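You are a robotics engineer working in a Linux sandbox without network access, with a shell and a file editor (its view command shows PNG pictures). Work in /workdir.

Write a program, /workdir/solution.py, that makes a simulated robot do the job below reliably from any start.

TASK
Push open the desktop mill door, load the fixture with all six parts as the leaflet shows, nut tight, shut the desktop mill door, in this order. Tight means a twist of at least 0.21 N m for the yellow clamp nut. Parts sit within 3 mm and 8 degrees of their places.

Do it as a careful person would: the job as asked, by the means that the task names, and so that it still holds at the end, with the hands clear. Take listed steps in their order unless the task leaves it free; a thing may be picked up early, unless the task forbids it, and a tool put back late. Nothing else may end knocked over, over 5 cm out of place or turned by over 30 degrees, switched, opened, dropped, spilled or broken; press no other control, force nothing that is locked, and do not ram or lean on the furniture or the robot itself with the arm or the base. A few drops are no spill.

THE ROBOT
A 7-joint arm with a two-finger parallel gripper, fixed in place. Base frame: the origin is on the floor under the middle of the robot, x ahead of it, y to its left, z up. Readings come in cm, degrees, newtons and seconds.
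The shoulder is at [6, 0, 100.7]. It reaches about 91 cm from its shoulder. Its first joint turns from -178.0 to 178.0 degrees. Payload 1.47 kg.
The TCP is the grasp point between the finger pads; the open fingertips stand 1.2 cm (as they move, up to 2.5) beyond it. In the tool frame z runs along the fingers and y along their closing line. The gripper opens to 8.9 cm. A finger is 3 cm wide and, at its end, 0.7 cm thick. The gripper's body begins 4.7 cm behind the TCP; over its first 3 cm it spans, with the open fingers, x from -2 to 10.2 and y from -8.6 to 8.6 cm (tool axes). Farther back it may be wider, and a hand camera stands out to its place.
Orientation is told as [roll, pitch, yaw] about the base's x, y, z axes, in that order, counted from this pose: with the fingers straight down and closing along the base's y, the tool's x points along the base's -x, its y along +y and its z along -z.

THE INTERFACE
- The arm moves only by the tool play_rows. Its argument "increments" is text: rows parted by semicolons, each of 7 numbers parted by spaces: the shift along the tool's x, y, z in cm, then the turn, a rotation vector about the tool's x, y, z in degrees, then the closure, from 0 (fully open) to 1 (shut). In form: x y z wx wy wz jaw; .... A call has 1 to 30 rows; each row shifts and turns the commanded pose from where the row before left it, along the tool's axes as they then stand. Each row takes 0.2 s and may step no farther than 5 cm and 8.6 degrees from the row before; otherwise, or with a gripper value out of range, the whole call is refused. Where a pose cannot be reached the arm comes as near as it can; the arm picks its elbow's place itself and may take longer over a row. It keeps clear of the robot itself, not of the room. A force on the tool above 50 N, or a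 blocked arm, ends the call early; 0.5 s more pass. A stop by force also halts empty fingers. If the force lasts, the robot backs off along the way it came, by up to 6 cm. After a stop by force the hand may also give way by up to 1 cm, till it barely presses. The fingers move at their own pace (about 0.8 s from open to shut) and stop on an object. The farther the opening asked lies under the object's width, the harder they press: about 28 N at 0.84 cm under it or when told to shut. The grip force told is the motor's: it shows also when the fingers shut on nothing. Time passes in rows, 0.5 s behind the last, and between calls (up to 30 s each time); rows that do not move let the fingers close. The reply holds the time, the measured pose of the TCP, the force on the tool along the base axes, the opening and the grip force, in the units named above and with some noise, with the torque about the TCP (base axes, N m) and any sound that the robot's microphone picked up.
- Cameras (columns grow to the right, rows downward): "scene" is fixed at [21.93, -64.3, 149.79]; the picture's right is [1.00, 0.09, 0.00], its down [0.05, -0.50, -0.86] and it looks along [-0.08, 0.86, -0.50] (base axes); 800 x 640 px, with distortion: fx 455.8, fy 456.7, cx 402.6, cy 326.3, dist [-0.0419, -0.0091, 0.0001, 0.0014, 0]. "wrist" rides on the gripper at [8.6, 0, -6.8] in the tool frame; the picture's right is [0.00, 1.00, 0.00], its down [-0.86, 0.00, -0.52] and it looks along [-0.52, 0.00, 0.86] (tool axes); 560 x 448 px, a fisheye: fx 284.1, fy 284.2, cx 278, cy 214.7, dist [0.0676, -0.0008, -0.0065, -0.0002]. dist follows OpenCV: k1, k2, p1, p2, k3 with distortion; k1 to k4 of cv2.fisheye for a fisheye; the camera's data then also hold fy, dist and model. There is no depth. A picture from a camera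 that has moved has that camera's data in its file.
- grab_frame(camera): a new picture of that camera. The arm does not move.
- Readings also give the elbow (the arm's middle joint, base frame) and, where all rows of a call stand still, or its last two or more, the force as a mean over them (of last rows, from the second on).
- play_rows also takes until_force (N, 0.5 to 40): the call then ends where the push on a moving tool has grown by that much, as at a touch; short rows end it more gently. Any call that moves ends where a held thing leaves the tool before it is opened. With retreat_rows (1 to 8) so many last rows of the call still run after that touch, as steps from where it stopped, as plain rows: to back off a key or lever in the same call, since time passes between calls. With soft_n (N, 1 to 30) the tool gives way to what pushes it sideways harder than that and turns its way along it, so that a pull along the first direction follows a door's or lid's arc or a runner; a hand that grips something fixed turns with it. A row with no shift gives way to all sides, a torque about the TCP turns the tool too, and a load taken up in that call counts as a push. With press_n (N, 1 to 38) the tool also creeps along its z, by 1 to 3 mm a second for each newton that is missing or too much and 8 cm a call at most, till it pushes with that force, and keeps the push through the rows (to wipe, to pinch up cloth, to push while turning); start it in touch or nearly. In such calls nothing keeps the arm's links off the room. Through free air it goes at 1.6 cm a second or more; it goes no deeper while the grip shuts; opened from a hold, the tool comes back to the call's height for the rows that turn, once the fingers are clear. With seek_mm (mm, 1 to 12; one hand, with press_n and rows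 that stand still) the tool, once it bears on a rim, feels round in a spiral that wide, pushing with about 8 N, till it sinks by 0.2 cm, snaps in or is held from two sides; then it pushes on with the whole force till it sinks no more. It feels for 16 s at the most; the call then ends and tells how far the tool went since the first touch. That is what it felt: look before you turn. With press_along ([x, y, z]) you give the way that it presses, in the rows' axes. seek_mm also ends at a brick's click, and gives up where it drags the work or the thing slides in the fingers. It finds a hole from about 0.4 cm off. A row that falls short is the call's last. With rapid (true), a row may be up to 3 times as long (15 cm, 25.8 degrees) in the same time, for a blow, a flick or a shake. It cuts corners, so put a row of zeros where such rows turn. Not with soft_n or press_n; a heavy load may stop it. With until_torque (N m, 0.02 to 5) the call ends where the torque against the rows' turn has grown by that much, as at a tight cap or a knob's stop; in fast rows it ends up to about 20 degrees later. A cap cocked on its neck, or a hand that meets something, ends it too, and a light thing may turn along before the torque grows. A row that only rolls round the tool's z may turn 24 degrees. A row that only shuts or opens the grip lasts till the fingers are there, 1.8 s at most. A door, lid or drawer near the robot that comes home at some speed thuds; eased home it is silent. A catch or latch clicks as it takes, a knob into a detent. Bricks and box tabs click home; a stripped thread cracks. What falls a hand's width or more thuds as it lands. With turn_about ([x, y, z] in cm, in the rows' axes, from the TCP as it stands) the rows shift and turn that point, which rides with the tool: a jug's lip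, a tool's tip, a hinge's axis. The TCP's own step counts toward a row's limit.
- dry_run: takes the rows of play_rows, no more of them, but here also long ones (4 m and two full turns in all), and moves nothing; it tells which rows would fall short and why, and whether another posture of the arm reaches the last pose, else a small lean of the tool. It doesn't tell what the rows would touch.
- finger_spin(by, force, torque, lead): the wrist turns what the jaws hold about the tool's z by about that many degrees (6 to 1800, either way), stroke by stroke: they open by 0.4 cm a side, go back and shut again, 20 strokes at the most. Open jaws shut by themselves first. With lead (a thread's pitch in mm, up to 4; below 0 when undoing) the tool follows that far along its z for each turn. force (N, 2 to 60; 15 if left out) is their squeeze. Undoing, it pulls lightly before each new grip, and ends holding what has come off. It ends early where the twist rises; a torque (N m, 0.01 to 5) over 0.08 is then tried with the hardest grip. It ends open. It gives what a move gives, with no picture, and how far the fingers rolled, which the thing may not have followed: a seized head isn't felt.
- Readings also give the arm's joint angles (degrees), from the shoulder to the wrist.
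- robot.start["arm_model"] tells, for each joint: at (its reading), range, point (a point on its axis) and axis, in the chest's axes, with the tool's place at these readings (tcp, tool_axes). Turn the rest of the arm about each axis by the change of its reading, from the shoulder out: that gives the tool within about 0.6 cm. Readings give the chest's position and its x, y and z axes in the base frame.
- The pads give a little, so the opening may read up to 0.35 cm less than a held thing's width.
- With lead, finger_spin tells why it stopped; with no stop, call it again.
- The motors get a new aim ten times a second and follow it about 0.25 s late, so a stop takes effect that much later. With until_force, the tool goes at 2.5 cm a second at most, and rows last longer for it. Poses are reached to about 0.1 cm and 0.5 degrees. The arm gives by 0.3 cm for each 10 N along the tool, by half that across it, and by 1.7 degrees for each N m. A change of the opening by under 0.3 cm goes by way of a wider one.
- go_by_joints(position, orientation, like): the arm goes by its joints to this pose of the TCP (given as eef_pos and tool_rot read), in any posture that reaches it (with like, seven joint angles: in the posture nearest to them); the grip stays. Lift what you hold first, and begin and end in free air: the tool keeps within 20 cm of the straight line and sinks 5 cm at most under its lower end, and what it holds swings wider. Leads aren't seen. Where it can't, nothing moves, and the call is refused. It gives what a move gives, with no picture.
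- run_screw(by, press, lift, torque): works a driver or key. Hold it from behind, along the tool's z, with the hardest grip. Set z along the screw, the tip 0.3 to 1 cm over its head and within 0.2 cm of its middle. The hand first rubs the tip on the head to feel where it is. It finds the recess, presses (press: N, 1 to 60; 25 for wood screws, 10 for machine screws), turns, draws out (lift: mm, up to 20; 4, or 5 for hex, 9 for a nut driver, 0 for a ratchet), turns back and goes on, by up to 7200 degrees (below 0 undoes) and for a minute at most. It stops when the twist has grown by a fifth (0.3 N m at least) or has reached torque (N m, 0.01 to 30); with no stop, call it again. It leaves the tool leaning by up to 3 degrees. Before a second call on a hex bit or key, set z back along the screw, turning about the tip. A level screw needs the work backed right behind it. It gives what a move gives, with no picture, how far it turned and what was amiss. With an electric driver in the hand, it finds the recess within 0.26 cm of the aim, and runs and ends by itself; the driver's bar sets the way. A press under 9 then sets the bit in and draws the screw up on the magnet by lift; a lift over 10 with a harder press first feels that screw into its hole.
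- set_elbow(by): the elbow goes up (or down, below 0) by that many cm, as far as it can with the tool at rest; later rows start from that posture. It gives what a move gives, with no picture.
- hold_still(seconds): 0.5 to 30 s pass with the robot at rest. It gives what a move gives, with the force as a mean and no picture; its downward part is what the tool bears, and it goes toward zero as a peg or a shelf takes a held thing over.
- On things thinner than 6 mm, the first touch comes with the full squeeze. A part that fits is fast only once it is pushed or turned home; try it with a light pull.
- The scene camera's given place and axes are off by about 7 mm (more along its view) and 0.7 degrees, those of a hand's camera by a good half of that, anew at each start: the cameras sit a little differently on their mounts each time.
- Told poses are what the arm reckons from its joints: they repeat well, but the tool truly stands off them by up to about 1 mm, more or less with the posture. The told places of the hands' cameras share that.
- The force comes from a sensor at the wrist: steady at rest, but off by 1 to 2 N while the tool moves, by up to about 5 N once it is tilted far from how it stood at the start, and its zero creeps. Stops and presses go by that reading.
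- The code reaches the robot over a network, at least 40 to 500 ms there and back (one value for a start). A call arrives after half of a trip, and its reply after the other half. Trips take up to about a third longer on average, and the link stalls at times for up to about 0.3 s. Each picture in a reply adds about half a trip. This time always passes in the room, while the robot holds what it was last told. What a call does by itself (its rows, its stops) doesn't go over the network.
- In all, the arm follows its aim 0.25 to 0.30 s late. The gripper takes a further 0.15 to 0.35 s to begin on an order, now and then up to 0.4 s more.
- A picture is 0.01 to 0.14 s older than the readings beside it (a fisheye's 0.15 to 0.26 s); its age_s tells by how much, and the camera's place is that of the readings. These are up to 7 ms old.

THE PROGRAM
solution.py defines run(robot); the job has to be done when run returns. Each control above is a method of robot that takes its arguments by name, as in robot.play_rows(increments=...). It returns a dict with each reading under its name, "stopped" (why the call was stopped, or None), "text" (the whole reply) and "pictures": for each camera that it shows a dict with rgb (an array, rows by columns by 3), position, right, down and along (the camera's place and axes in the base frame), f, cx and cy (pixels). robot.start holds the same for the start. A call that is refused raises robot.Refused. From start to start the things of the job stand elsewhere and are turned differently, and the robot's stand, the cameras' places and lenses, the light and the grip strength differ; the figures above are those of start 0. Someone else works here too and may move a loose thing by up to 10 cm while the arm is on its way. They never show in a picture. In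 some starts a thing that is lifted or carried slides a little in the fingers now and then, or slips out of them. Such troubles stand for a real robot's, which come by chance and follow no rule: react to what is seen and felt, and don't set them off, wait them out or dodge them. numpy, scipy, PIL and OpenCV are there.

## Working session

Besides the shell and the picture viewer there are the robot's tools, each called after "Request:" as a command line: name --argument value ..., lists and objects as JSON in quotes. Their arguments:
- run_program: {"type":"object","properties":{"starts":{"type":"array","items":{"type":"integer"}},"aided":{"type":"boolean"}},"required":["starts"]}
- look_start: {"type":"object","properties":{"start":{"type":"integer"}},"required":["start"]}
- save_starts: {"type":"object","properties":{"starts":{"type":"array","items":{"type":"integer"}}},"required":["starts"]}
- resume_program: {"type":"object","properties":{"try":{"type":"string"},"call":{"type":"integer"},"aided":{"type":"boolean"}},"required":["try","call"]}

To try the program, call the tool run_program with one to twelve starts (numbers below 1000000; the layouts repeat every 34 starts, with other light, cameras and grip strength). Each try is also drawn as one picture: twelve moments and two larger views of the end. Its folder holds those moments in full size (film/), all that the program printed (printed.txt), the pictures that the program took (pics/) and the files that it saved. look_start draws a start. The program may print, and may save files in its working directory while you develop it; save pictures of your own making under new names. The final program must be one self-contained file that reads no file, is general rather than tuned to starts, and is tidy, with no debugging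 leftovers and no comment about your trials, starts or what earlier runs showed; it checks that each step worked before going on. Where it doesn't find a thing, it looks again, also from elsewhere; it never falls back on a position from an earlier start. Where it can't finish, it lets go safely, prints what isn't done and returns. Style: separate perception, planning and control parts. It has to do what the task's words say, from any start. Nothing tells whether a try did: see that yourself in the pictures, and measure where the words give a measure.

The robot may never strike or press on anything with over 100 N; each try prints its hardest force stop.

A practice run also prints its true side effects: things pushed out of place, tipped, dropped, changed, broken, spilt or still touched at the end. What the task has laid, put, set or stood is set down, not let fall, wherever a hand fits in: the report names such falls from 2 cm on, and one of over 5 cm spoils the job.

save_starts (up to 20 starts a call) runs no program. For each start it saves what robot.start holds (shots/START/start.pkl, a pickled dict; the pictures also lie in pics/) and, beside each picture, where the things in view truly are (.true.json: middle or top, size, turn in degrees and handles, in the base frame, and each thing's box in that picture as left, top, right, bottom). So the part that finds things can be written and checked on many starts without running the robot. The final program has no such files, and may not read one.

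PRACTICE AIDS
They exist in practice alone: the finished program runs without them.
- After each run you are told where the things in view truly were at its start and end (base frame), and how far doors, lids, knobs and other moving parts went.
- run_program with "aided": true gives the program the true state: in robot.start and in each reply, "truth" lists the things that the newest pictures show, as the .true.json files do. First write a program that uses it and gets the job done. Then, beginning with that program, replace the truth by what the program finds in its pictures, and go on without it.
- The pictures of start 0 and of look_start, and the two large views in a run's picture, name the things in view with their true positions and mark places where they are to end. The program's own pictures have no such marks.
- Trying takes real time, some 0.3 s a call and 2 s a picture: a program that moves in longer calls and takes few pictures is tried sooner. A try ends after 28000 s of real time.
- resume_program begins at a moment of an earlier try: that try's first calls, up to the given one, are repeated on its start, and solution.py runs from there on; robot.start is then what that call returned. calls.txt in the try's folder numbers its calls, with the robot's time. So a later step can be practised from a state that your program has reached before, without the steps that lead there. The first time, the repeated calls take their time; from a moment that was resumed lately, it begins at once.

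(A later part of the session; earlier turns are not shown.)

```bash
cd /workdir; wc -l dev/src/*.py; cat dev/build.sh; cat dev/src/1_model.py
```

```text
  319 dev/src/1_model.py
  449 dev/src/2_perception.py
  386 dev/src/3_planning.py
  118 dev/src/4_control.py
  450 dev/src/5_job.py
 1722 total
#!/bin/bash
cd /workdir; cat dev/src/[1-5]_*.py > dev/sol.py; cp dev/sol.py solution.py
if [ -n "$1" ]; then cat dev/wrap.py >> solution.py; fi
if [ -n "$2" ]; then cat $2 >> solution.py; fi
"""Open the desktop mill, load and clamp its fixture as the leaflet shows, and shut the mill.

Lengths are in cm and angles in degrees. Poses are 4 x 4 matrices, in the base frame unless said
otherwise. The file has five parts: model, perception, planning, control and the job itself.
"""
import itertools
from collections import namedtuple

import cv2
import numpy as np
from scipy import ndimage
from scipy.sparse.csgraph import dijkstra
from scipy.spatial.transform import Rotation

# ======================================================================================
# Model: geometry, and the shapes of the hand, the mill and the parts
# ======================================================================================

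UP = np.array([0.0, 0.0, 1.0])
FINGERS_DOWN = np.diag([-1.0, 1.0, -1.0])
Box = namedtuple("Box", "pose half")


class Trouble(Exception):
    """A step did not work; it may be tried again."""


def make_pose(position=(0, 0, 0), rotation=np.eye(3)):
    pose = np.tile(np.eye(4), np.shape(rotation)[:-2] + (1, 1))
    pose[..., :3, :3], pose[..., :3, 3] = rotation, position
    return pose


def turn(vector):
    return Rotation.from_rotvec(vector, degrees=True).as_matrix()


def turn_vector(rotation):
    return Rotation.from_matrix(rotation).as_rotvec(degrees=True)


def flat_pose(x, y, z, yaw=0.0):
    return make_pose((x, y, z), turn(UP * yaw))


def shifted(pose, shift):
    return make_pose(pose[..., :3, 3] + shift, pose[..., :3, :3])


def inverse(pose):
    return np.linalg.inv(pose)


def apply(pose, points):
    return np.asarray(points, float) @ pose[:3, :3].T + pose[:3, 3]


def length(vectors):
    return np.linalg.norm(vectors, axis=-1)


def unit(vectors):
    return vectors / np.maximum(length(vectors), 1e-12)[..., None]


def heading(vector):
    return np.degrees(np.arctan2(vector[..., 1], vector[..., 0]))


def wrap(angle):
    return (angle + 180.0) % 360.0 - 180.0


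def angle_between(a, b):
    return np.degrees(np.arccos(np.clip(a @ b, -1.0, 1.0)))


def pose_gap(a, b):
    """The distance and the angle between two poses."""
    return length(a[:3, 3] - b[:3, 3]), length(turn_vector(a[:3, :3].T @ b[:3, :3]))


def make_box(x0, x1, y0, y1, z0, z1):
    low, high = np.array([x0, y0, z0], float), np.array([x1, y1, z1], float)
    return Box(make_pose((low + high) / 2), np.abs(high - low) / 2)


def placed(pose, boxes):
    return [Box(pose @ box.pose, box.half) for box in boxes]


def corners(box):
    return apply(box.pose, np.array(list(itertools.product((-1, 1), repeat=3))) * box.half)


def ring(radius, z, count=28):
    angles = np.arange(count) * 2 * np.pi / count
    return np.c_[radius * np.cos(angles), radius * np.sin(angles), np.full(count, z)]


def box_distance(points, box):
    """Distance of points from a box; below zero inside it."""
    out = np.abs((points - box.pose[:3, 3]) @ box.pose[:3, :3]) - box.half
    deepest = np.maximum(np.maximum(out[..., 0], out[..., 1]), out[..., 2])
    np.maximum(out, 0.0, out=out)
    return np.sqrt(np.einsum("...i,...i", out, out)) + np.minimum(deepest, 0.0)


def hidden(eye, points, boxes):
    """Whether any of the boxes lies between the eye and each point."""
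    blocked = np.zeros(len(points), bool)
    for box in boxes:
        origin = (eye - box.pose[:3, 3]) @ box.pose[:3, :3]
        rays = (points - eye) @ box.pose[:3, :3] + 1e-12
        a, b = (-box.half - origin) / rays, (box.half - origin) / rays
        enter, leave = np.minimum(a, b).max(1), np.maximum(a, b).min(1)
        blocked |= (enter < leave) & (enter < 0.98) & (leave > 0)
    return blocked


# The hand, in the tool frame.
FULL_OPENING = 8.88
FINGER_HALF_WIDTH = 1.5
FINGER_THICKNESS = 0.735


def fingertip(opening):
    """How far the fingertips stand beyond the TCP; their links swing forward as they close."""
    return np.sqrt(5.5 ** 2 - (3.55 - (FULL_OPENING - opening) / 2) ** 2) - 3.05


def finger_boxes(opening):
    tip, inner = fingertip(opening), opening / 2
    return [make_box(-FINGER_HALF_WIDTH, FINGER_HALF_WIDTH, side * inner, side * (inner + thick),
                     tip - back, tip - front)
            for side in (1, -1) for thick, front, back in ((FINGER_THICKNESS, 0, 1.7), (1.25, 1.7, 4.0))]


def body_boxes(opening):
    tip, inner = fingertip(opening), opening / 2
    links = [make_box(-wide, wide, side * inner, side * (inner + thick), tip - back, tip - front)
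             for side in (1, -1)
             for wide, thick, front, back in ((1.5, 2.4, 4.0, 6.0), (1.2, 5.4 - 0.14 * opening, 5.6, 9.6))]
    camera = Box(make_pose((9.3, 0, -8.3), turn((0, -31, 0))), np.array([1.6, 1.6, 1.55]))
    bracket = Box(make_pose((6.0, 0, -10.0), turn((0, -31, 0))), np.array([3.2, 1.0, 0.6]))
    return links + [camera, bracket, make_box(-2.2, 2.8, -5.1, 5.1, -7.7, -4.7),
                    make_box(-3.4, 3.4, -5.0, 5.0, -12.0, -7.7), make_box(-3.8, 3.8, -4.6, 4.6, -18.0, -12.0),
                    make_box(-5.7, -3.2, -1.9, 1.9, -12.8, -8.0)]


# The mill, in its own frame: the origin is on the table under the fixture's stud, x runs into the
# mill and y the way the door opens.
TABLE_HEIGHT = 74.0
PLATE_TOP = 5.9
STUD_TOP = 10.0
DOOR_TRAVEL = 31.0
HANDLE = np.array([-15.1, -12.7, 14.0])
HANDLE_RADIUS, HANDLE_HALF_LENGTH = 0.6, 5.0
PIN_HOLES = np.array([[4.6, 4.3, PLATE_TOP], [4.6, -4.3, PLATE_TOP]])
PIN_HOLE_RADIUS = 0.43
TABLE = make_box(-150, 150, -150, 150, -10, 0)
MILL_FLOOR = make_box(-11.8, 17.6, -18.2, 16.0, 0, 3.5)
PLATE = make_box(-4.4, 5.9, -7.9, 7.9, 0, PLATE_TOP)
SIDE_WALL = make_box(-11.8, 17.6, -18.3, -16.5, 3.0, 20.6)
MILL_BODY = [
    SIDE_WALL,
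    make_box(-13.6, 36.0, -18.4, 49.0, 0, 3.0),  # plinth
    make_box(-11.8, 17.6, 14.0, 49.0, 0, 20.7),  # cabinet that the door slides over
    make_box(17.4, 36.0, -18.3, 49.0, 0, 33.0),  # rear housing
    make_box(12.8, 17.6, -3.0, 3.0, 10.7, 16.7),  # spindle
]
STUD = make_box(-0.4, 0.4, -0.4, 0.4, PLATE_TOP, STUD_TOP)
PEGS = make_box(1.5, 2.1, -1.25, 1.25, PLATE_TOP, 8.2)
DOOR = make_box(-11.8, 17.6, -16.4, 16.6, 3.0, 20.7)
DOOR_HANDLE = make_box(-15.7, -11.8, -13.3, -12.1, 9.0, 19.0)
PIN_HOLDER = make_box(-15.0, -11.4, -31.2, -23.8, 0, 1.6)

# The leaflet's frame is on the table under the middle of its lower edge; the sheet leans back in it.
SHEET = make_pose((0, 0, 0.4), turn((0, -61, 0)))
LEAFLET = placed(SHEET, [make_box(0, 30, -21, 21, -3, 0)])

BEVEL = 0.07  # on the parts' edges


class Kind:
    """A kind of part: a coloured box or cylinder round the origin, perhaps on a thinner foot."""

    def __init__(self, name, colour, half, foot=0.0, foot_radius=0.0, finger_lift=0.25):
        self.name, self.colour, self.half = name, colour, np.array(half)
        self.foot, self.foot_radius, self.round = foot, foot_radius, foot > 0
        self.finger_lift = finger_lift  # the fingertips stay this far above the body's underside
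        self.boxes = [Box(np.eye(4), self.half)]
        if self.round:
            radius, _, top = half
            self.body = np.vstack([ring(radius - BEVEL, top), ring(radius, top - BEVEL), ring(radius, -top)])
            self.solid = np.vstack([self.body, ring(foot_radius, -half[2] - foot)])
            self.boxes.append(make_box(*(-foot_radius, foot_radius) * 2, -half[2] - foot, -half[2]))
        else:
            self.body = self.solid = np.vstack([corners(Box(np.eye(4), self.half - BEVEL * (1 - axis)))
                                                for axis in np.eye(3)])

    def depth(self, rotation):
        """How far the part reaches below its origin."""
        return -(self.solid @ rotation[2]).min()

    def rests(self):
        """The rotations in which it can lie on a flat surface, the upright one first."""
        return [turn(v) for v in ((0, 0, 0), (0, 90, 0), (180, 0, 0) if self.round else (90, 0, 0))]

    def symmetries(self):
        """The turns that leave it as it was."""
        turns = np.arange(0, 360, 15)[:, None] * UP if self.round else np.vstack([np.zeros(3), 180 * np.eye(3)])
        return make_pose(rotation=turn(turns))

    def misturn(self, pose, wanted):
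        """Its angle from the wanted pose, its symmetries aside."""
        if self.round:
            return angle_between(pose[:3, 2], wanted[:3, 2])
        return min(pose_gap(pose, wanted @ same)[1] for same in self.symmetries())

    def lean(self, pose):
        """Its angle from upright; a box is upright either way up."""
        angle = angle_between(pose[:3, 2], UP)
        return angle if self.round else min(angle, 180 - angle)


PIN = Kind("stop pin", "red", (0.7, 0.7, 1.0), foot=1.2, foot_radius=0.4)
BLANK = Kind("brass blank", "yellow", (3.0, 2.2, 0.9), finger_lift=0.7)
BAR = Kind("clamp bar", "blue", (1.4, 4.2, 0.6), finger_lift=0.42)
NUT = Kind("clamp nut", "yellow", (1.62, 1.62, 0.6), foot=0.6, foot_radius=0.9, finger_lift=-0.2)
KINDS = (PIN, BLANK, BAR, NUT)

# The places in the leaflet's order. entry: the height over the place at which a part meets its hole,
# pocket or stud. slack: how far over the place it may be let go, where the fingers fit no deeper.
Seat = namedtuple("Seat", "name kind place entry slack")
SEATS = (
    Seat("left stop pin", PIN, (4.6, 4.3, 6.9), 1.2, 0.5),
    Seat("right stop pin", PIN, (4.6, -4.3, 6.9), 1.2, 0.5),
    Seat("left blank", BLANK, (0, 4.3, 6.4), 0.4, 0.1),
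    Seat("right blank", BLANK, (0, -4.3, 6.4), 0.4, 0.1),
    Seat("clamp bar", BAR, (0, 0, 7.9), 2.7, 0.9),
    Seat("clamp nut", NUT, (0, 0, 10.4), 0.8, 0.0),
)
BAR_SEAT, NUT_SEAT = SEATS[-2:]
NUT_HOME = 9.7  # its height when it is screwed down


class Part:
    def __init__(self, kind, pose):
        self.kind, self.pose = kind, pose

    @property
    def position(self):
        return self.pose[:3, 3]

    def boxes(self):
        return placed(self.pose, self.kind.boxes)


class Scene:
    """What is known of the workplace."""

    def __init__(self):
        self.mill = None
        self.leaflet = None
        self.door = 0.0
        self.loose = []
        self.seated = {}

    @property
    def yaw(self):
        return heading(self.mill[:3, 0])

    def point(self, *place):
        return apply(self.mill, place)

    def local(self, point):
        return apply(inverse(self.mill), point)

    def seat_pose(self, seat):
        return self.mill @ make_pose(seat.place)

    def empty_seats(self):
        return [seat for seat in SEATS if seat not in self.seated]

    def fill(self, seat):
        self.seated[seat] = Part(seat.kind, self.seat_pose(seat))

    def sits_in(self, seat, pose):
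        """Whether a part seen at this pose is in the seat. It can't be too deep, so only its excess height counts."""
        wanted = self.seat_pose(seat)
        offset = pose[:3, 3] - wanted[:3, 3]
        offset[2] -= np.clip(offset[2], -1.0, 0.0)
        return length(offset) < 0.29 and seat.kind.misturn(pose, wanted) < 6

    def supports(self):
        """The boxes that a loose part may lie on."""
        blanks = [part.boxes()[0] for part in self.seated.values() if not part.kind.round]
        return placed(self.mill, [TABLE, MILL_FLOOR, PLATE, PIN_HOLDER]) + blanks

    def sinking(self, kind, pose):
        """How deep a part at this pose would be in the table or in the mill's floor."""
        points = apply(inverse(self.mill) @ pose, kind.body)
        return max(0.0, *(-box_distance(points, box).min() for box in (TABLE, MILL_FLOOR)))

    def walls(self):
        """The boxes that are big enough to hide a part."""
        door = placed(self.mill @ make_pose((0, self.door, 0)), [DOOR])
        leaflet = [] if self.leaflet is None else placed(self.leaflet, LEAFLET)
        return placed(self.mill, MILL_BODY) + door + leaflet

    def obstacles(self, without=None, handle=True):
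        boxes = self.walls() + placed(self.mill, [TABLE, MILL_FLOOR, PLATE, PIN_HOLDER, STUD, PEGS])
        if handle:
            boxes += placed(self.mill @ make_pose((0, self.door, 0)), [DOOR_HANDLE])
        parts = self.loose + list(self.seated.values())
        return boxes + [box for part in parts if part is not without for box in part.boxes()]
```

```bash
cd /workdir; cat dev/src/2_perception.py
```

```text
# ======================================================================================
# Perception: from pictures to poses
# ======================================================================================

Fit = namedtuple("Fit", "pose quality views")
COLOUR_FLOOR = {"red": 0.22, "yellow": 0.16, "blue": 0.3}
COLOUR_EDGE_INSET = 0.4  # px by which a colour's edge lies inside the true outline
COLOUR_EDGE_DOUBT = 0.25  # px by which that differs with the light
EDGE_NOISE = 0.5  # px
PART_SIGHT = 55.0  # from farther off, a part can't be told from other coloured things


class View:
    """One picture, with its camera's pose and lens and the boxes of the hand that stand in it."""

    def __init__(self, picture, camera=None, tool=None, opening=FULL_OPENING):
        self.camera = told_camera(picture) if camera is None else camera
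        self.tool, self.opening = tool, opening
        self.hand = [] if tool is None else placed(tool, hand_shadow(opening))
        self.focal = np.array([picture["f"], picture.get("fy", picture["f"])])
        self.centre = np.array([picture["cx"], picture["cy"]])
        self.fisheye = picture.get("model") == "fisheye"
        self.dist = np.r_[picture.get("dist", []), np.zeros(5)][:5]
        rgb = np.asarray(picture["rgb"], np.float32)
        self.size = np.array(rgb.shape[1::-1])
        greys = rgb[::4, ::4].reshape(-1, 3)
        greys = np.vstack([greys[(greys.min(1) > 40) & (greys.max(1) < 245)], np.ones((1, 3), np.float32)])
        tints = greys / greys.mean(1, keepdims=True)
        rgb = rgb / np.median(tints[np.ptp(tints, axis=1) < 0.35], axis=0)
        red, green, blue = np.moveaxis(rgb, 2, 0)
        self.brightness = rgb.max(2)
        self.chroma = {"red": red - green - 1.5 * np.maximum(green - blue, 0),
                       "yellow": np.minimum(red, green) - blue, "blue": blue - red}
        self.purity = {name: cv2.GaussianBlur(chroma / (rgb.mean(2) + 20), (0, 0), 0.6)
                       for name, chroma in self.chroma.items()}

    @property
    def eye(self):
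        return self.camera[:3, 3]

    def mask(self, colour):
        return self.purity[colour] > COLOUR_FLOOR[colour]

    def project(self, points):
        local = (points - self.eye) @ self.camera[:3, :3]
        k = self.dist
        if self.fisheye:
            radius = length(local[..., :2]) + 1e-12
            angle = np.minimum(np.arctan2(radius, local[..., 2]), 1.6)
            bent = angle * np.polyval([k[3], k[2], k[1], k[0], 1], angle ** 2)
            flat = local[..., :2] * (bent / radius)[..., None]
        else:
            depth = np.maximum(local[..., 2], length(local[..., :2]) / 1.6 + 1e-9)
            x, y = local[..., 0] / depth, local[..., 1] / depth
            r2 = x * x + y * y
            radial = np.polyval([k[4], k[1], k[0], 1], r2)
            flat = np.stack([x * radial + 2 * k[2] * x * y + k[3] * (r2 + 2 * x * x),
                             y * radial + 2 * k[3] * x * y + k[2] * (r2 + 2 * y * y)], -1)
        return flat * self.focal + self.centre

    def on_level(self, pixels, z):
        """The points at height z that these pixels show."""
        flat = ((np.asarray(pixels, float) - self.centre) / self.focal).reshape(-1, 1, 2)
        if self.fisheye:
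            flat = cv2.fisheye.undistortPoints(flat, np.eye(3), self.dist[:4])
        else:
            flat = cv2.undistortPoints(flat, np.eye(3), self.dist)
        rays = np.c_[flat[:, 0], np.ones(len(flat))] @ self.camera[:3, :3].T
        return self.eye + rays * ((z - self.eye[2]) / np.minimum(rays[:, 2], -1e-3))[:, None]

    def shows(self, points, boxes=(), border=4):
        pixels = self.project(points)
        inside = ((pixels > border) & (pixels < self.size - 1 - border)).all(1)
        if self.fisheye:
            inside &= length((pixels - self.centre) / self.focal) < 1.1
        return inside & ~hidden(self.eye, points, self.hand + list(boxes))


def told_camera(picture):
    axes = np.c_[picture["right"], picture["down"], picture["along"]]
    return make_pose(picture["position"], Rotation.from_matrix(axes).as_matrix())


def hand_shadow(opening):
    """The boxes of the hand that its own camera sees."""
    fingers = [Box(box.pose, box.half + (0.12, 0.0, 0.12)) for box in finger_boxes(opening + 0.2)]
    return fingers + body_boxes(opening)[:4] + [make_box(-2.2, 2.2, -5.1, 5.1, -7.7, -4.7)]


def sample(image, pixels):
    return ndimage.map_coordinates(image, [pixels[..., 1], pixels[..., 0]], order=1, output=float)


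def find_edges(image, pixels, normals, reach, least):
    """Where the image falls most steeply along each normal: the offsets, and which are clear edges."""
    steps = np.arange(-reach - 2, reach + 2.01, 0.25)
    profiles = sample(image, pixels[:, None] + steps[:, None] * normals[:, None])
    slope = -4 * ndimage.gaussian_filter1d(profiles, 3, axis=1, order=1, mode="nearest")
    peak = slope[:, 8:-8].argmax(1) + 8
    before, at, after = (slope[np.arange(len(peak)), peak + i] for i in (-1, 0, 1))
    between = 0.125 * (before - after) / np.minimum(before - 2 * at + after, -1e-9)
    return steps[peak] + np.clip(between, -0.25, 0.25), (at > least) & (at >= before) & (at >= after)


def colour_edges(colour):
    """An edge finder for the rim of a coloured thing."""
    def finder(view, pixels, normals, reach):
        rough, found = find_edges(np.minimum(view.purity[colour], 0.9), pixels, normals, reach, 0.04)
        fine, sharp = find_edges(view.chroma[colour], pixels + rough[:, None] * normals, normals, 1.25, 2.0)
        return rough + np.where(sharp, fine + COLOUR_EDGE_INSET, 0.0), found
    return finder


def dark_edges(view, pixels, normals, reach):
    """An edge finder for the rim of a dark thing."""
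    return find_edges(-view.brightness, pixels, normals, reach, 5.0)


def silhouette(view, vertices):
    """Points on the outline of a convex body, with the directions along it and out of it."""
    middle = vertices.mean(0)
    ahead = unit(middle - view.eye)
    across = unit(np.cross(view.camera[:3, 1], ahead))
    rays = vertices - view.eye
    flat = np.c_[rays @ across, rays @ np.cross(ahead, across)] / np.maximum(rays @ ahead, 0.1)[:, None]
    flat *= view.focal[0]
    hull = cv2.convexHull(flat.astype(np.float32), returnPoints=False).ravel()
    ends = np.roll(hull, -1)
    sides = length(flat[ends] - flat[hull])
    run = np.r_[0, np.cumsum(sides)]
    count = int(np.clip(run[-1] / 3, 24, 120))
    at = (np.arange(count) + 0.5) * run[-1] / count
    side = np.searchsorted(run, at) - 1
    along = vertices[ends[side]] - vertices[hull[side]]
    points = vertices[hull[side]] + along * ((at - run[side]) / sides[side])[:, None]
    return points, along, points - middle


def body_outline(bodies, boxes=()):
    """The outline of convex bodies, as far as the hand and the boxes leave it in view."""
    def outline(view, pose):
        pieces = [silhouette(view, apply(pose, body)) for body in bodies]
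        points, along, outward = (np.vstack(piece) for piece in zip(*pieces))
        seen = view.shows(points, boxes)
        seen &= seen.mean() > 0.35
        return points[seen], along[seen], outward[seen]
    return outline


def fit_pose(views, outline, finder, start, spread, reaches, axes=np.eye(3), inset=0.01):
    """Moves a pose until its outline lies on the pictures' edges.

    spread: how far it may be from the start, along and about the axes. reaches: how many pixels
    each round searches. inset: by how many pixels all edges may lie inside or outside the outline.
    The quality is the share of the outline that ends up on an edge.
    """
    spread, change, pose = np.r_[spread, inset], np.zeros(7), start
    shares = []
    for reach in reaches:
        normal_matrix, gradient = np.diag(spread ** -2), -change / spread ** 2
        shares = []
        for view in views:
            points, along, outward = outline(view, pose)
            if not len(points):
                continue
            pixels = view.project(points)
            slopes = np.stack([view.project(points + 1e-3 * axis) - pixels for axis in np.eye(3)], -1) * 1e3
            normals = unit(np.einsum("nij,nj->ni", slopes, along))[:, ::-1] * (1, -1)
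            normals *= np.sign(np.einsum("ni,nij,nj->n", normals, slopes, outward))[:, None]
            offsets, found = finder(view, pixels + change[6] * normals, normals, reach)
            shares.append(np.mean(found & (np.abs(offsets) < 1.5)))
            pull = np.einsum("ni,nij->nj", normals, slopes)
            jacobian = np.c_[pull @ axes, np.radians(np.cross(points - pose[:3, 3], pull) @ axes), np.ones(len(pull))]
            weights = found / (1 + (3 * offsets / reach) ** 2) / EDGE_NOISE ** 2
            normal_matrix += jacobian.T @ (jacobian * weights[:, None])
            gradient += jacobian.T @ (weights * offsets)
        change += np.linalg.solve(normal_matrix, gradient)
        change[6] = np.clip(change[6], -1, 1)
        pose = make_pose(start[:3, 3] + axes @ change[:3], turn(axes @ change[3:6]) @ start[:3, :3])
    return Fit(pose, np.mean(shares) if shares else 0.0, len(shares))


def best_fit(fits):
    return max(fits, key=lambda fit: fit.quality)


# ---- The hand camera's mount, from the fingers' edges


def finger_outline(view, pose):
    tip, inner = fingertip(view.opening) - 0.06, view.opening / 2 + 0.01
    edges = (((1.5, inner + 0.28, tip), (1.5, inner + 0.55, tip), (0, 0, 1)),
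             ((1.5, inner + 0.725, tip - 0.25), (1.5, inner + 0.725, tip - 1.4), (0, 1, 0)),
             ((1.0, inner, tip), (-1.0, inner, tip), (0, -1, 1)),
             ((-1.45, inner, tip - 0.6), (-1.45, inner, tip - 3.0), (-1, -1, 0)))
    edges = np.array([np.array(edge) * (1, side, 1) for side in (1, -1) for edge in edges])
    points = np.vstack([np.linspace(a, b, 6) for a, b, _ in edges])
    along, outward = np.repeat(edges[:, 1] - edges[:, 0], 6, 0), np.repeat(edges[:, 2], 6, 0)
    return apply(pose, points), along @ pose[:3, :3].T, outward @ pose[:3, :3].T


def fit_fingers(views):
    """Where the fingers appear in views given in the tool frame; the mount is off by the inverse."""
    steps = np.arange(-1.8, 1.81, 0.15)
    shifts = np.stack(np.meshgrid(steps, steps, steps), -1).reshape(-1, 3)
    scores = np.zeros(len(shifts))
    for view in views:
        points, _, outward = (array[1::3] for array in finger_outline(view, np.eye(4)))
        points = points + shifts[:, None]
        image = np.log(view.brightness + 5)
        contrast = (sample(image, view.project(points + 0.12 * outward))
                    - sample(image, view.project(points - 0.12 * outward)))
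        scores += np.clip(contrast, -0.6, 0.6).mean(1)
    start = make_pose(shifts[scores.argmax()])
    return fit_pose(views, finger_outline, dark_edges, start, [0.5] * 3 + [0.4] * 3, (5, 4, 3, 2, 2))


# ---- The mill, its handle and its fixture, and the leaflet


def marks(colour, weight, xs, ys, zs):
    return [(colour, weight, np.array(point, float)) for point in itertools.product(xs, ys, zs)]


def mill_marks():
    """Points of the mill that are blue (weight over zero) and points next to them that are not."""
    along_wall, along_band = np.arange(-10, 17, 3.7), np.arange(-16, 48, 4.5)
    return (marks("blue", 0.6, along_wall, [-18.3], [5, 12, 18.5]) + marks("blue", 1, along_wall, [-17.6], [20.6])
            + marks("blue", 1, [17.6], along_band, [30.3]) + marks("blue", 1, [-15.1], [-12.7], [12, 18.5])
            + marks("blue", -0.8, along_wall, [-13.5], [20.6]) + marks("blue", -0.6, along_wall, [-20], [0])
            + marks("blue", -0.8, [-15, 21], [-18.3], [5, 12, 18.5])
            + marks("blue", -0.5, [17.6], along_band, [23]) + marks("blue", -0.5, [21], along_band, [33]))


def leaflet_marks():
    """Points of the leaflet's drawings that are coloured, and points between them that are not."""
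    yellow = ((12.5, 11.5), (7.7, 15), (8.6, 6.3), (6.6, -0.1), (9.5, 2.5), (4, -8.3), (7.2, -8.3),
              (4, -17.3), (7.2, -17.3), (5.6, -12.7), (20.9, -3.5), (20, -7.5))
    blue = ((3.3, 17), (2.7, 13), (8.6, 4.4), (7.6, 0.8), (5.6, -10.2), (5.6, -15.3), (20.9, -15.2))
    plain = ((12.5, 16), (7.7, 11), (4, 4), (4, -4), (12.5, -4), (10, -12.7), (12.5, -17), (17, 15), (17, 3))
    spots = ([("yellow", 1, s) for s in yellow] + [("blue", 1, s) for s in blue]
             + [(colour, -1, s) for s in plain for colour in ("yellow", "blue")])
    return [(colour, weight, apply(SHEET, (*spot, 0))) for colour, weight, spot in spots]


def match_marks(views, pattern, centre, span, step, yaws):
    """The upright pose near a centre at which a pattern of marks agrees best with the pictures."""
    inner = int(span / step)
    margin = int(max(length(point[:2]) for _, _, point in pattern) / step) + 2
    offsets = np.arange(-inner - margin, inner + margin + 1) * step
    grid = centre + np.stack(np.meshgrid(offsets, offsets, [0.0], indexing="ij"), -1)[:, :, 0]
    layers = {(colour, z): sum(sample(view.mask(colour).astype(np.float32), view.project(grid + z * UP))
                               for view in views)
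              for colour, z in {(colour, point[2]) for colour, _, point in pattern}}
    best = Fit(None, -np.inf, len(views))
    for yaw in yaws:
        score, rotation = 0.0, turn(UP * yaw)
        for colour, weight, point in pattern:
            i, j = np.rint((rotation @ point)[:2] / step).astype(int) + margin
            score = score + weight * layers[colour, point[2]][i:i + 2 * inner + 1, j:j + 2 * inner + 1]
        score /= len(views) * sum(max(weight, 0) for _, weight, _ in pattern)
        if score.max() > best.quality:
            i, j = np.unravel_index(score.argmax(), score.shape)
            best = Fit(make_pose(grid[i + margin, j + margin], rotation), score.max(), len(views))
    return best


def search_mill(views):
    rough = match_marks(views, mill_marks(), UP * TABLE_HEIGHT, 90, 1.5, np.arange(0, 360, 4)).pose
    return match_marks(views, mill_marks(), rough[:3, 3], 4, 0.5, heading(rough[:3, 0]) + np.arange(-5, 5.1))


def handle_body():
    return np.vstack([ring(HANDLE_RADIUS, z, 16) for z in (-HANDLE_HALF_LENGTH, HANDLE_HALF_LENGTH)])


def fit_mill(views, scene):
    """The mill's pose from the outlines of its blue wall and its handle."""
    bodies = [corners(SIDE_WALL), handle_body() + HANDLE + (0, scene.door, 0)]
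    door = placed(scene.mill @ make_pose((1.5, scene.door + 1.5, 0)), [DOOR])
    starts = [scene.mill @ flat_pose(x, y, 0, yaw) for x, y, yaw in np.vstack([np.zeros(3), np.diag((2, 2, 4)),
                                                                                -np.diag((2, 2, 4))])]
    return best_fit(fit_pose(views, body_outline(bodies, door), colour_edges("blue"), start,
                             (2, 2, 1e-3, 1e-3, 1e-3, 3), (16, 12, 8, 5, 4, 3)) for start in starts)


def measure_door(views, scene):
    """How far the door stands open, from where its handle is; None if the handle is not seen."""
    slides = np.arange(-1.5, DOOR_TRAVEL + 1.6, 0.1)
    axis = HANDLE + np.linspace(-4, 4, 9)[:, None] * UP + slides[:, None, None] * (0, 1, 0)
    scores = []
    for view in views:
        blue = view.mask("blue").astype(np.float32)
        shares = [sample(blue, view.project(apply(scene.mill, axis + (0, side, 0)))).mean(1)
                  for side in (0, -1.6, 1.6)]
        scores.append(shares[0] - (shares[1] + shares[2]) / 2)
    total = ndimage.gaussian_filter1d(np.sum(scores, 0), 4)
    best = total.argmax()
    return slides[best] if max(score[best] for score in scores) > 0.45 else None


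def holes_outline(view, pose):
    rim = ring(PIN_HOLE_RADIUS, 0.0, 24)
    points = apply(pose, np.vstack([hole + rim for hole in PIN_HOLES]))
    outward = np.vstack([rim, rim]) @ pose[:3, :3].T
    seen = view.shows(points, placed(pose, [STUD, PEGS]))
    return points[seen], np.cross(UP, outward)[seen], outward[seen]


def fit_fixture(views, mill):
    """The mill's pose from the fixture's two dark pin holes."""
    steps = np.arange(-1.5, 1.51, 0.1)
    guesses = np.array([mill @ flat_pose(x, y, 0, yaw) for x in steps for y in steps for yaw in (-2, 0, 2)])
    scores = np.zeros(len(guesses))
    for view, hole in itertools.product(views, PIN_HOLES):
        for radius, sign in ((0.25, -1), (0.7, 1)):
            points = np.einsum("gij,nj->gni", guesses[:, :3, :3], hole + ring(radius, 0.0, 8))
            levels = np.log(sample(view.brightness, view.project(points + guesses[:, None, :3, 3])) + 5)
            scores += sign * (levels.min(1) if sign > 0 else levels.mean(1))
    return fit_pose(views, holes_outline, dark_edges, guesses[scores.argmax()],
                    (0.5, 0.5, 0.004, 1e-3, 1e-3, 2), (4, 3, 2, 2))


def search_leaflet(views, scene):
    fit = match_marks(views, leaflet_marks(), scene.point(18, -45, 0), 22, 0.7, scene.yaw + np.arange(-36, 37, 3))
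    return fit.pose if fit.quality * len(views) > 0.6 else None


# ---- The parts


def fit_part(views, kind, start, spread, reaches, boxes=(), axes=np.eye(3)):
    body = kind.solid if kind is NUT else kind.body
    return fit_pose(views, body_outline([body], boxes), colour_edges(kind.colour), start, spread, reaches, axes,
                    COLOUR_EDGE_DOUBT)


def blobs(view, colour):
    """The pixels of each patch of a colour."""
    mask = cv2.morphologyEx(view.mask(colour).astype(np.uint8), cv2.MORPH_OPEN, np.ones((3, 3), np.uint8))
    count, labels, stats, _ = cv2.connectedComponentsWithStats(mask, connectivity=4)
    return [np.argwhere(labels == i)[:, ::-1] for i in range(1, count) if stats[i, cv2.CC_STAT_AREA] >= 30]


def resting_guesses(view, pixels, kind, scene):
    """The poses in which a resting part would make about this patch of the picture."""
    thinned = pixels[::len(pixels) // 300 + 1]
    for support, rest in itertools.product(scene.supports(), kind.rests()):
        top = support.pose[2, 3] + support.half[2]
        patch = view.on_level(thinned, top + kind.depth(rest))
        middle = patch.mean(0)
        foot = np.array([[middle[0], middle[1], top + 0.1]])
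        if (box_distance(foot, support)[0] > max(1.0, 0.55 * kind.half.max())
                or min(box_distance(foot, other)[0] for other in scene.supports()) < 0
                or length(middle - view.eye) > PART_SIGHT or not view.shows(middle[None], scene.walls())[0]):
            continue
        poses = [make_pose(middle, turn(UP * yaw) @ rest) for yaw in range(0, 180, 12)]
        hull = cv2.convexHull(pixels.astype(np.float32))
        overlaps = []
        for pose in poses[:1] if kind.round and abs(rest[2, 2]) > 0.5 else poses:
            shape = cv2.convexHull(view.project(apply(pose, kind.body)).astype(np.float32))
            shared = cv2.intersectConvexConvex(hull, shape)[0]
            overlaps.append(shared / (cv2.contourArea(hull) + cv2.contourArea(shape) - shared + 1e-9))
        if max(overlaps) > 0.55:
            yield poses[int(np.argmax(overlaps))]


def foot_contrast(views, pose):
    """How much darker or brighter than its surroundings the place of a pin's steel shank is."""
    total = 0.0
    for view in views:
        axis = apply(pose, [(0, 0, z) for z in (-1.5, -1.7, -1.9, -2.05)])
        if view.shows(axis).all() and not hidden(view.eye, axis[-1:], placed(pose, PIN.boxes[:1]))[0]:
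            across = unit(np.cross(pose[:3, 2], axis[0] - view.eye))
            band = axis + np.linspace(-0.8, 0.8, 17)[:, None, None] * across
            profile = np.log(sample(view.brightness, view.project(band)).mean(1) + 5)
            total += np.abs(np.diff(profile)).sum() - abs(profile[-1] - profile[0])
    return total


def settle_ends(views, kind, pose):
    """A pin's head looks the same from both ends: point a lying one the way its shank is seen."""
    if kind is not PIN or abs(kind.lean(pose) - 90) > 45:
        return pose
    return max((pose, pose @ make_pose(rotation=turn((180, 0, 0)))), key=lambda p: foot_contrast(views, p))


def explain_blob(views, view, pixels, colour, scene):
    """The part that makes this patch and agrees with the other views, or None."""
    best, best_score = None, 0.6
    for kind in (kind for kind in KINDS if kind.colour == colour):
        for guess in resting_guesses(view, pixels, kind, scene):
            for tilt, penalty in ((0.02, 0.0), (15.0, 0.12)):
                fit = fit_part(views, kind, guess, (1, 1, 0.005 + tilt / 30, tilt, tilt, 15), (6, 4, 3, 2, 2),
                               scene.walls())
                score = fit.quality - penalty - 0.08 * (kind.lean(fit.pose) > 45) - 0.15 * (fit.views < 2)
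                if score > best_score and scene.sinking(kind, fit.pose) < 0.3 + scene.sinking(kind, guess):
                    best, best_score = Part(kind, settle_ends(views, kind, fit.pose)), score
                if fit.quality > 0.85:
                    break
    return best


def find_parts(views, scene):
    """The loose parts that the views show."""
    parts, seated = [], list(scene.seated.values())
    for view, colour in itertools.product(views, COLOUR_FLOOR):
        for pixels in blobs(view, colour):
            far = view.on_level(pixels.mean(0), scene.mill[2, 3] - 1)
            known = [part for part in parts + seated if part.kind.colour == colour]
            if hidden(view.eye, far, [Box(part.pose, part.kind.half + 0.3) for part in known])[0]:
                continue
            part = explain_blob(views, view, pixels, colour, scene)
            if part and all(box_distance(part.position[None], k.boxes()[0])[0] > 0.3 for k in known):
                parts.append(part)
    return parts


def track_part(view, part, scene):
    """A closer measure of a resting part whose place is about known."""
    yaw = 0.01 if part.kind.round and abs(part.pose[2, 2]) > 0.95 else 8
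    boxes = scene.walls() + [box for other in scene.loose if other is not part for box in other.boxes()]
    return fit_part([view], part.kind, part.pose, (0.6, 0.6, 0.005, 0.02, 0.02, yaw), (14, 9, 5, 3, 2, 2), boxes)


def fit_held(view, kind, grip):
    """The pose of the held part in the tool frame. It can only move between the pads, most likely along them."""
    def best(sides, slides, pitches, spread, reaches):
        starts = [make_pose(grip[:3, 3] + (side, 0, slide), turn((0, pitch, 0)) @ grip[:3, :3])
                  for side, slide, pitch in itertools.product(sides, slides, pitches)]
        return best_fit(fit_part([view], kind, view.tool @ start, spread, reaches, axes=view.tool[:3, :3])
                        for start in starts)

    sliding, wide = (0.025, 0.005, 0.4, 0.05, 0.2, 0.05), (12, 8, 5, 3, 2, 2)
    fit = best([0], [0], [0], sliding, (3, 2, 2))
    slid = best([0], (0, 0.8), [0], sliding, wide)
    fit = slid if slid.quality > fit.quality + 0.03 else fit
    if fit.quality < 0.8 and not kind.round:
        astray = best((0, -1, 1, -2, 2), (0, 0.8), (0, -20, 20), (0.3, 0.005, 0.4, 0.05, 8.0, 0.05), wide)
        fit = astray if astray.quality > fit.quality + 0.12 else fit
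    return fit._replace(pose=inverse(view.tool) @ fit.pose)


def fit_seated(views, kind, pose, boxes):
    """A part at about this place in the fixture, whether it is right down or not."""
    spread = (0.015, 0.015, 0.3, 0.3, 0.3, 0.01) if kind.round else (0.1, 0.1, 0.05, 0.5, 0.5, 3.0)
    return fit_part(views, kind, pose, spread, (8, 5, 4, 3, 2, 2), boxes)
```

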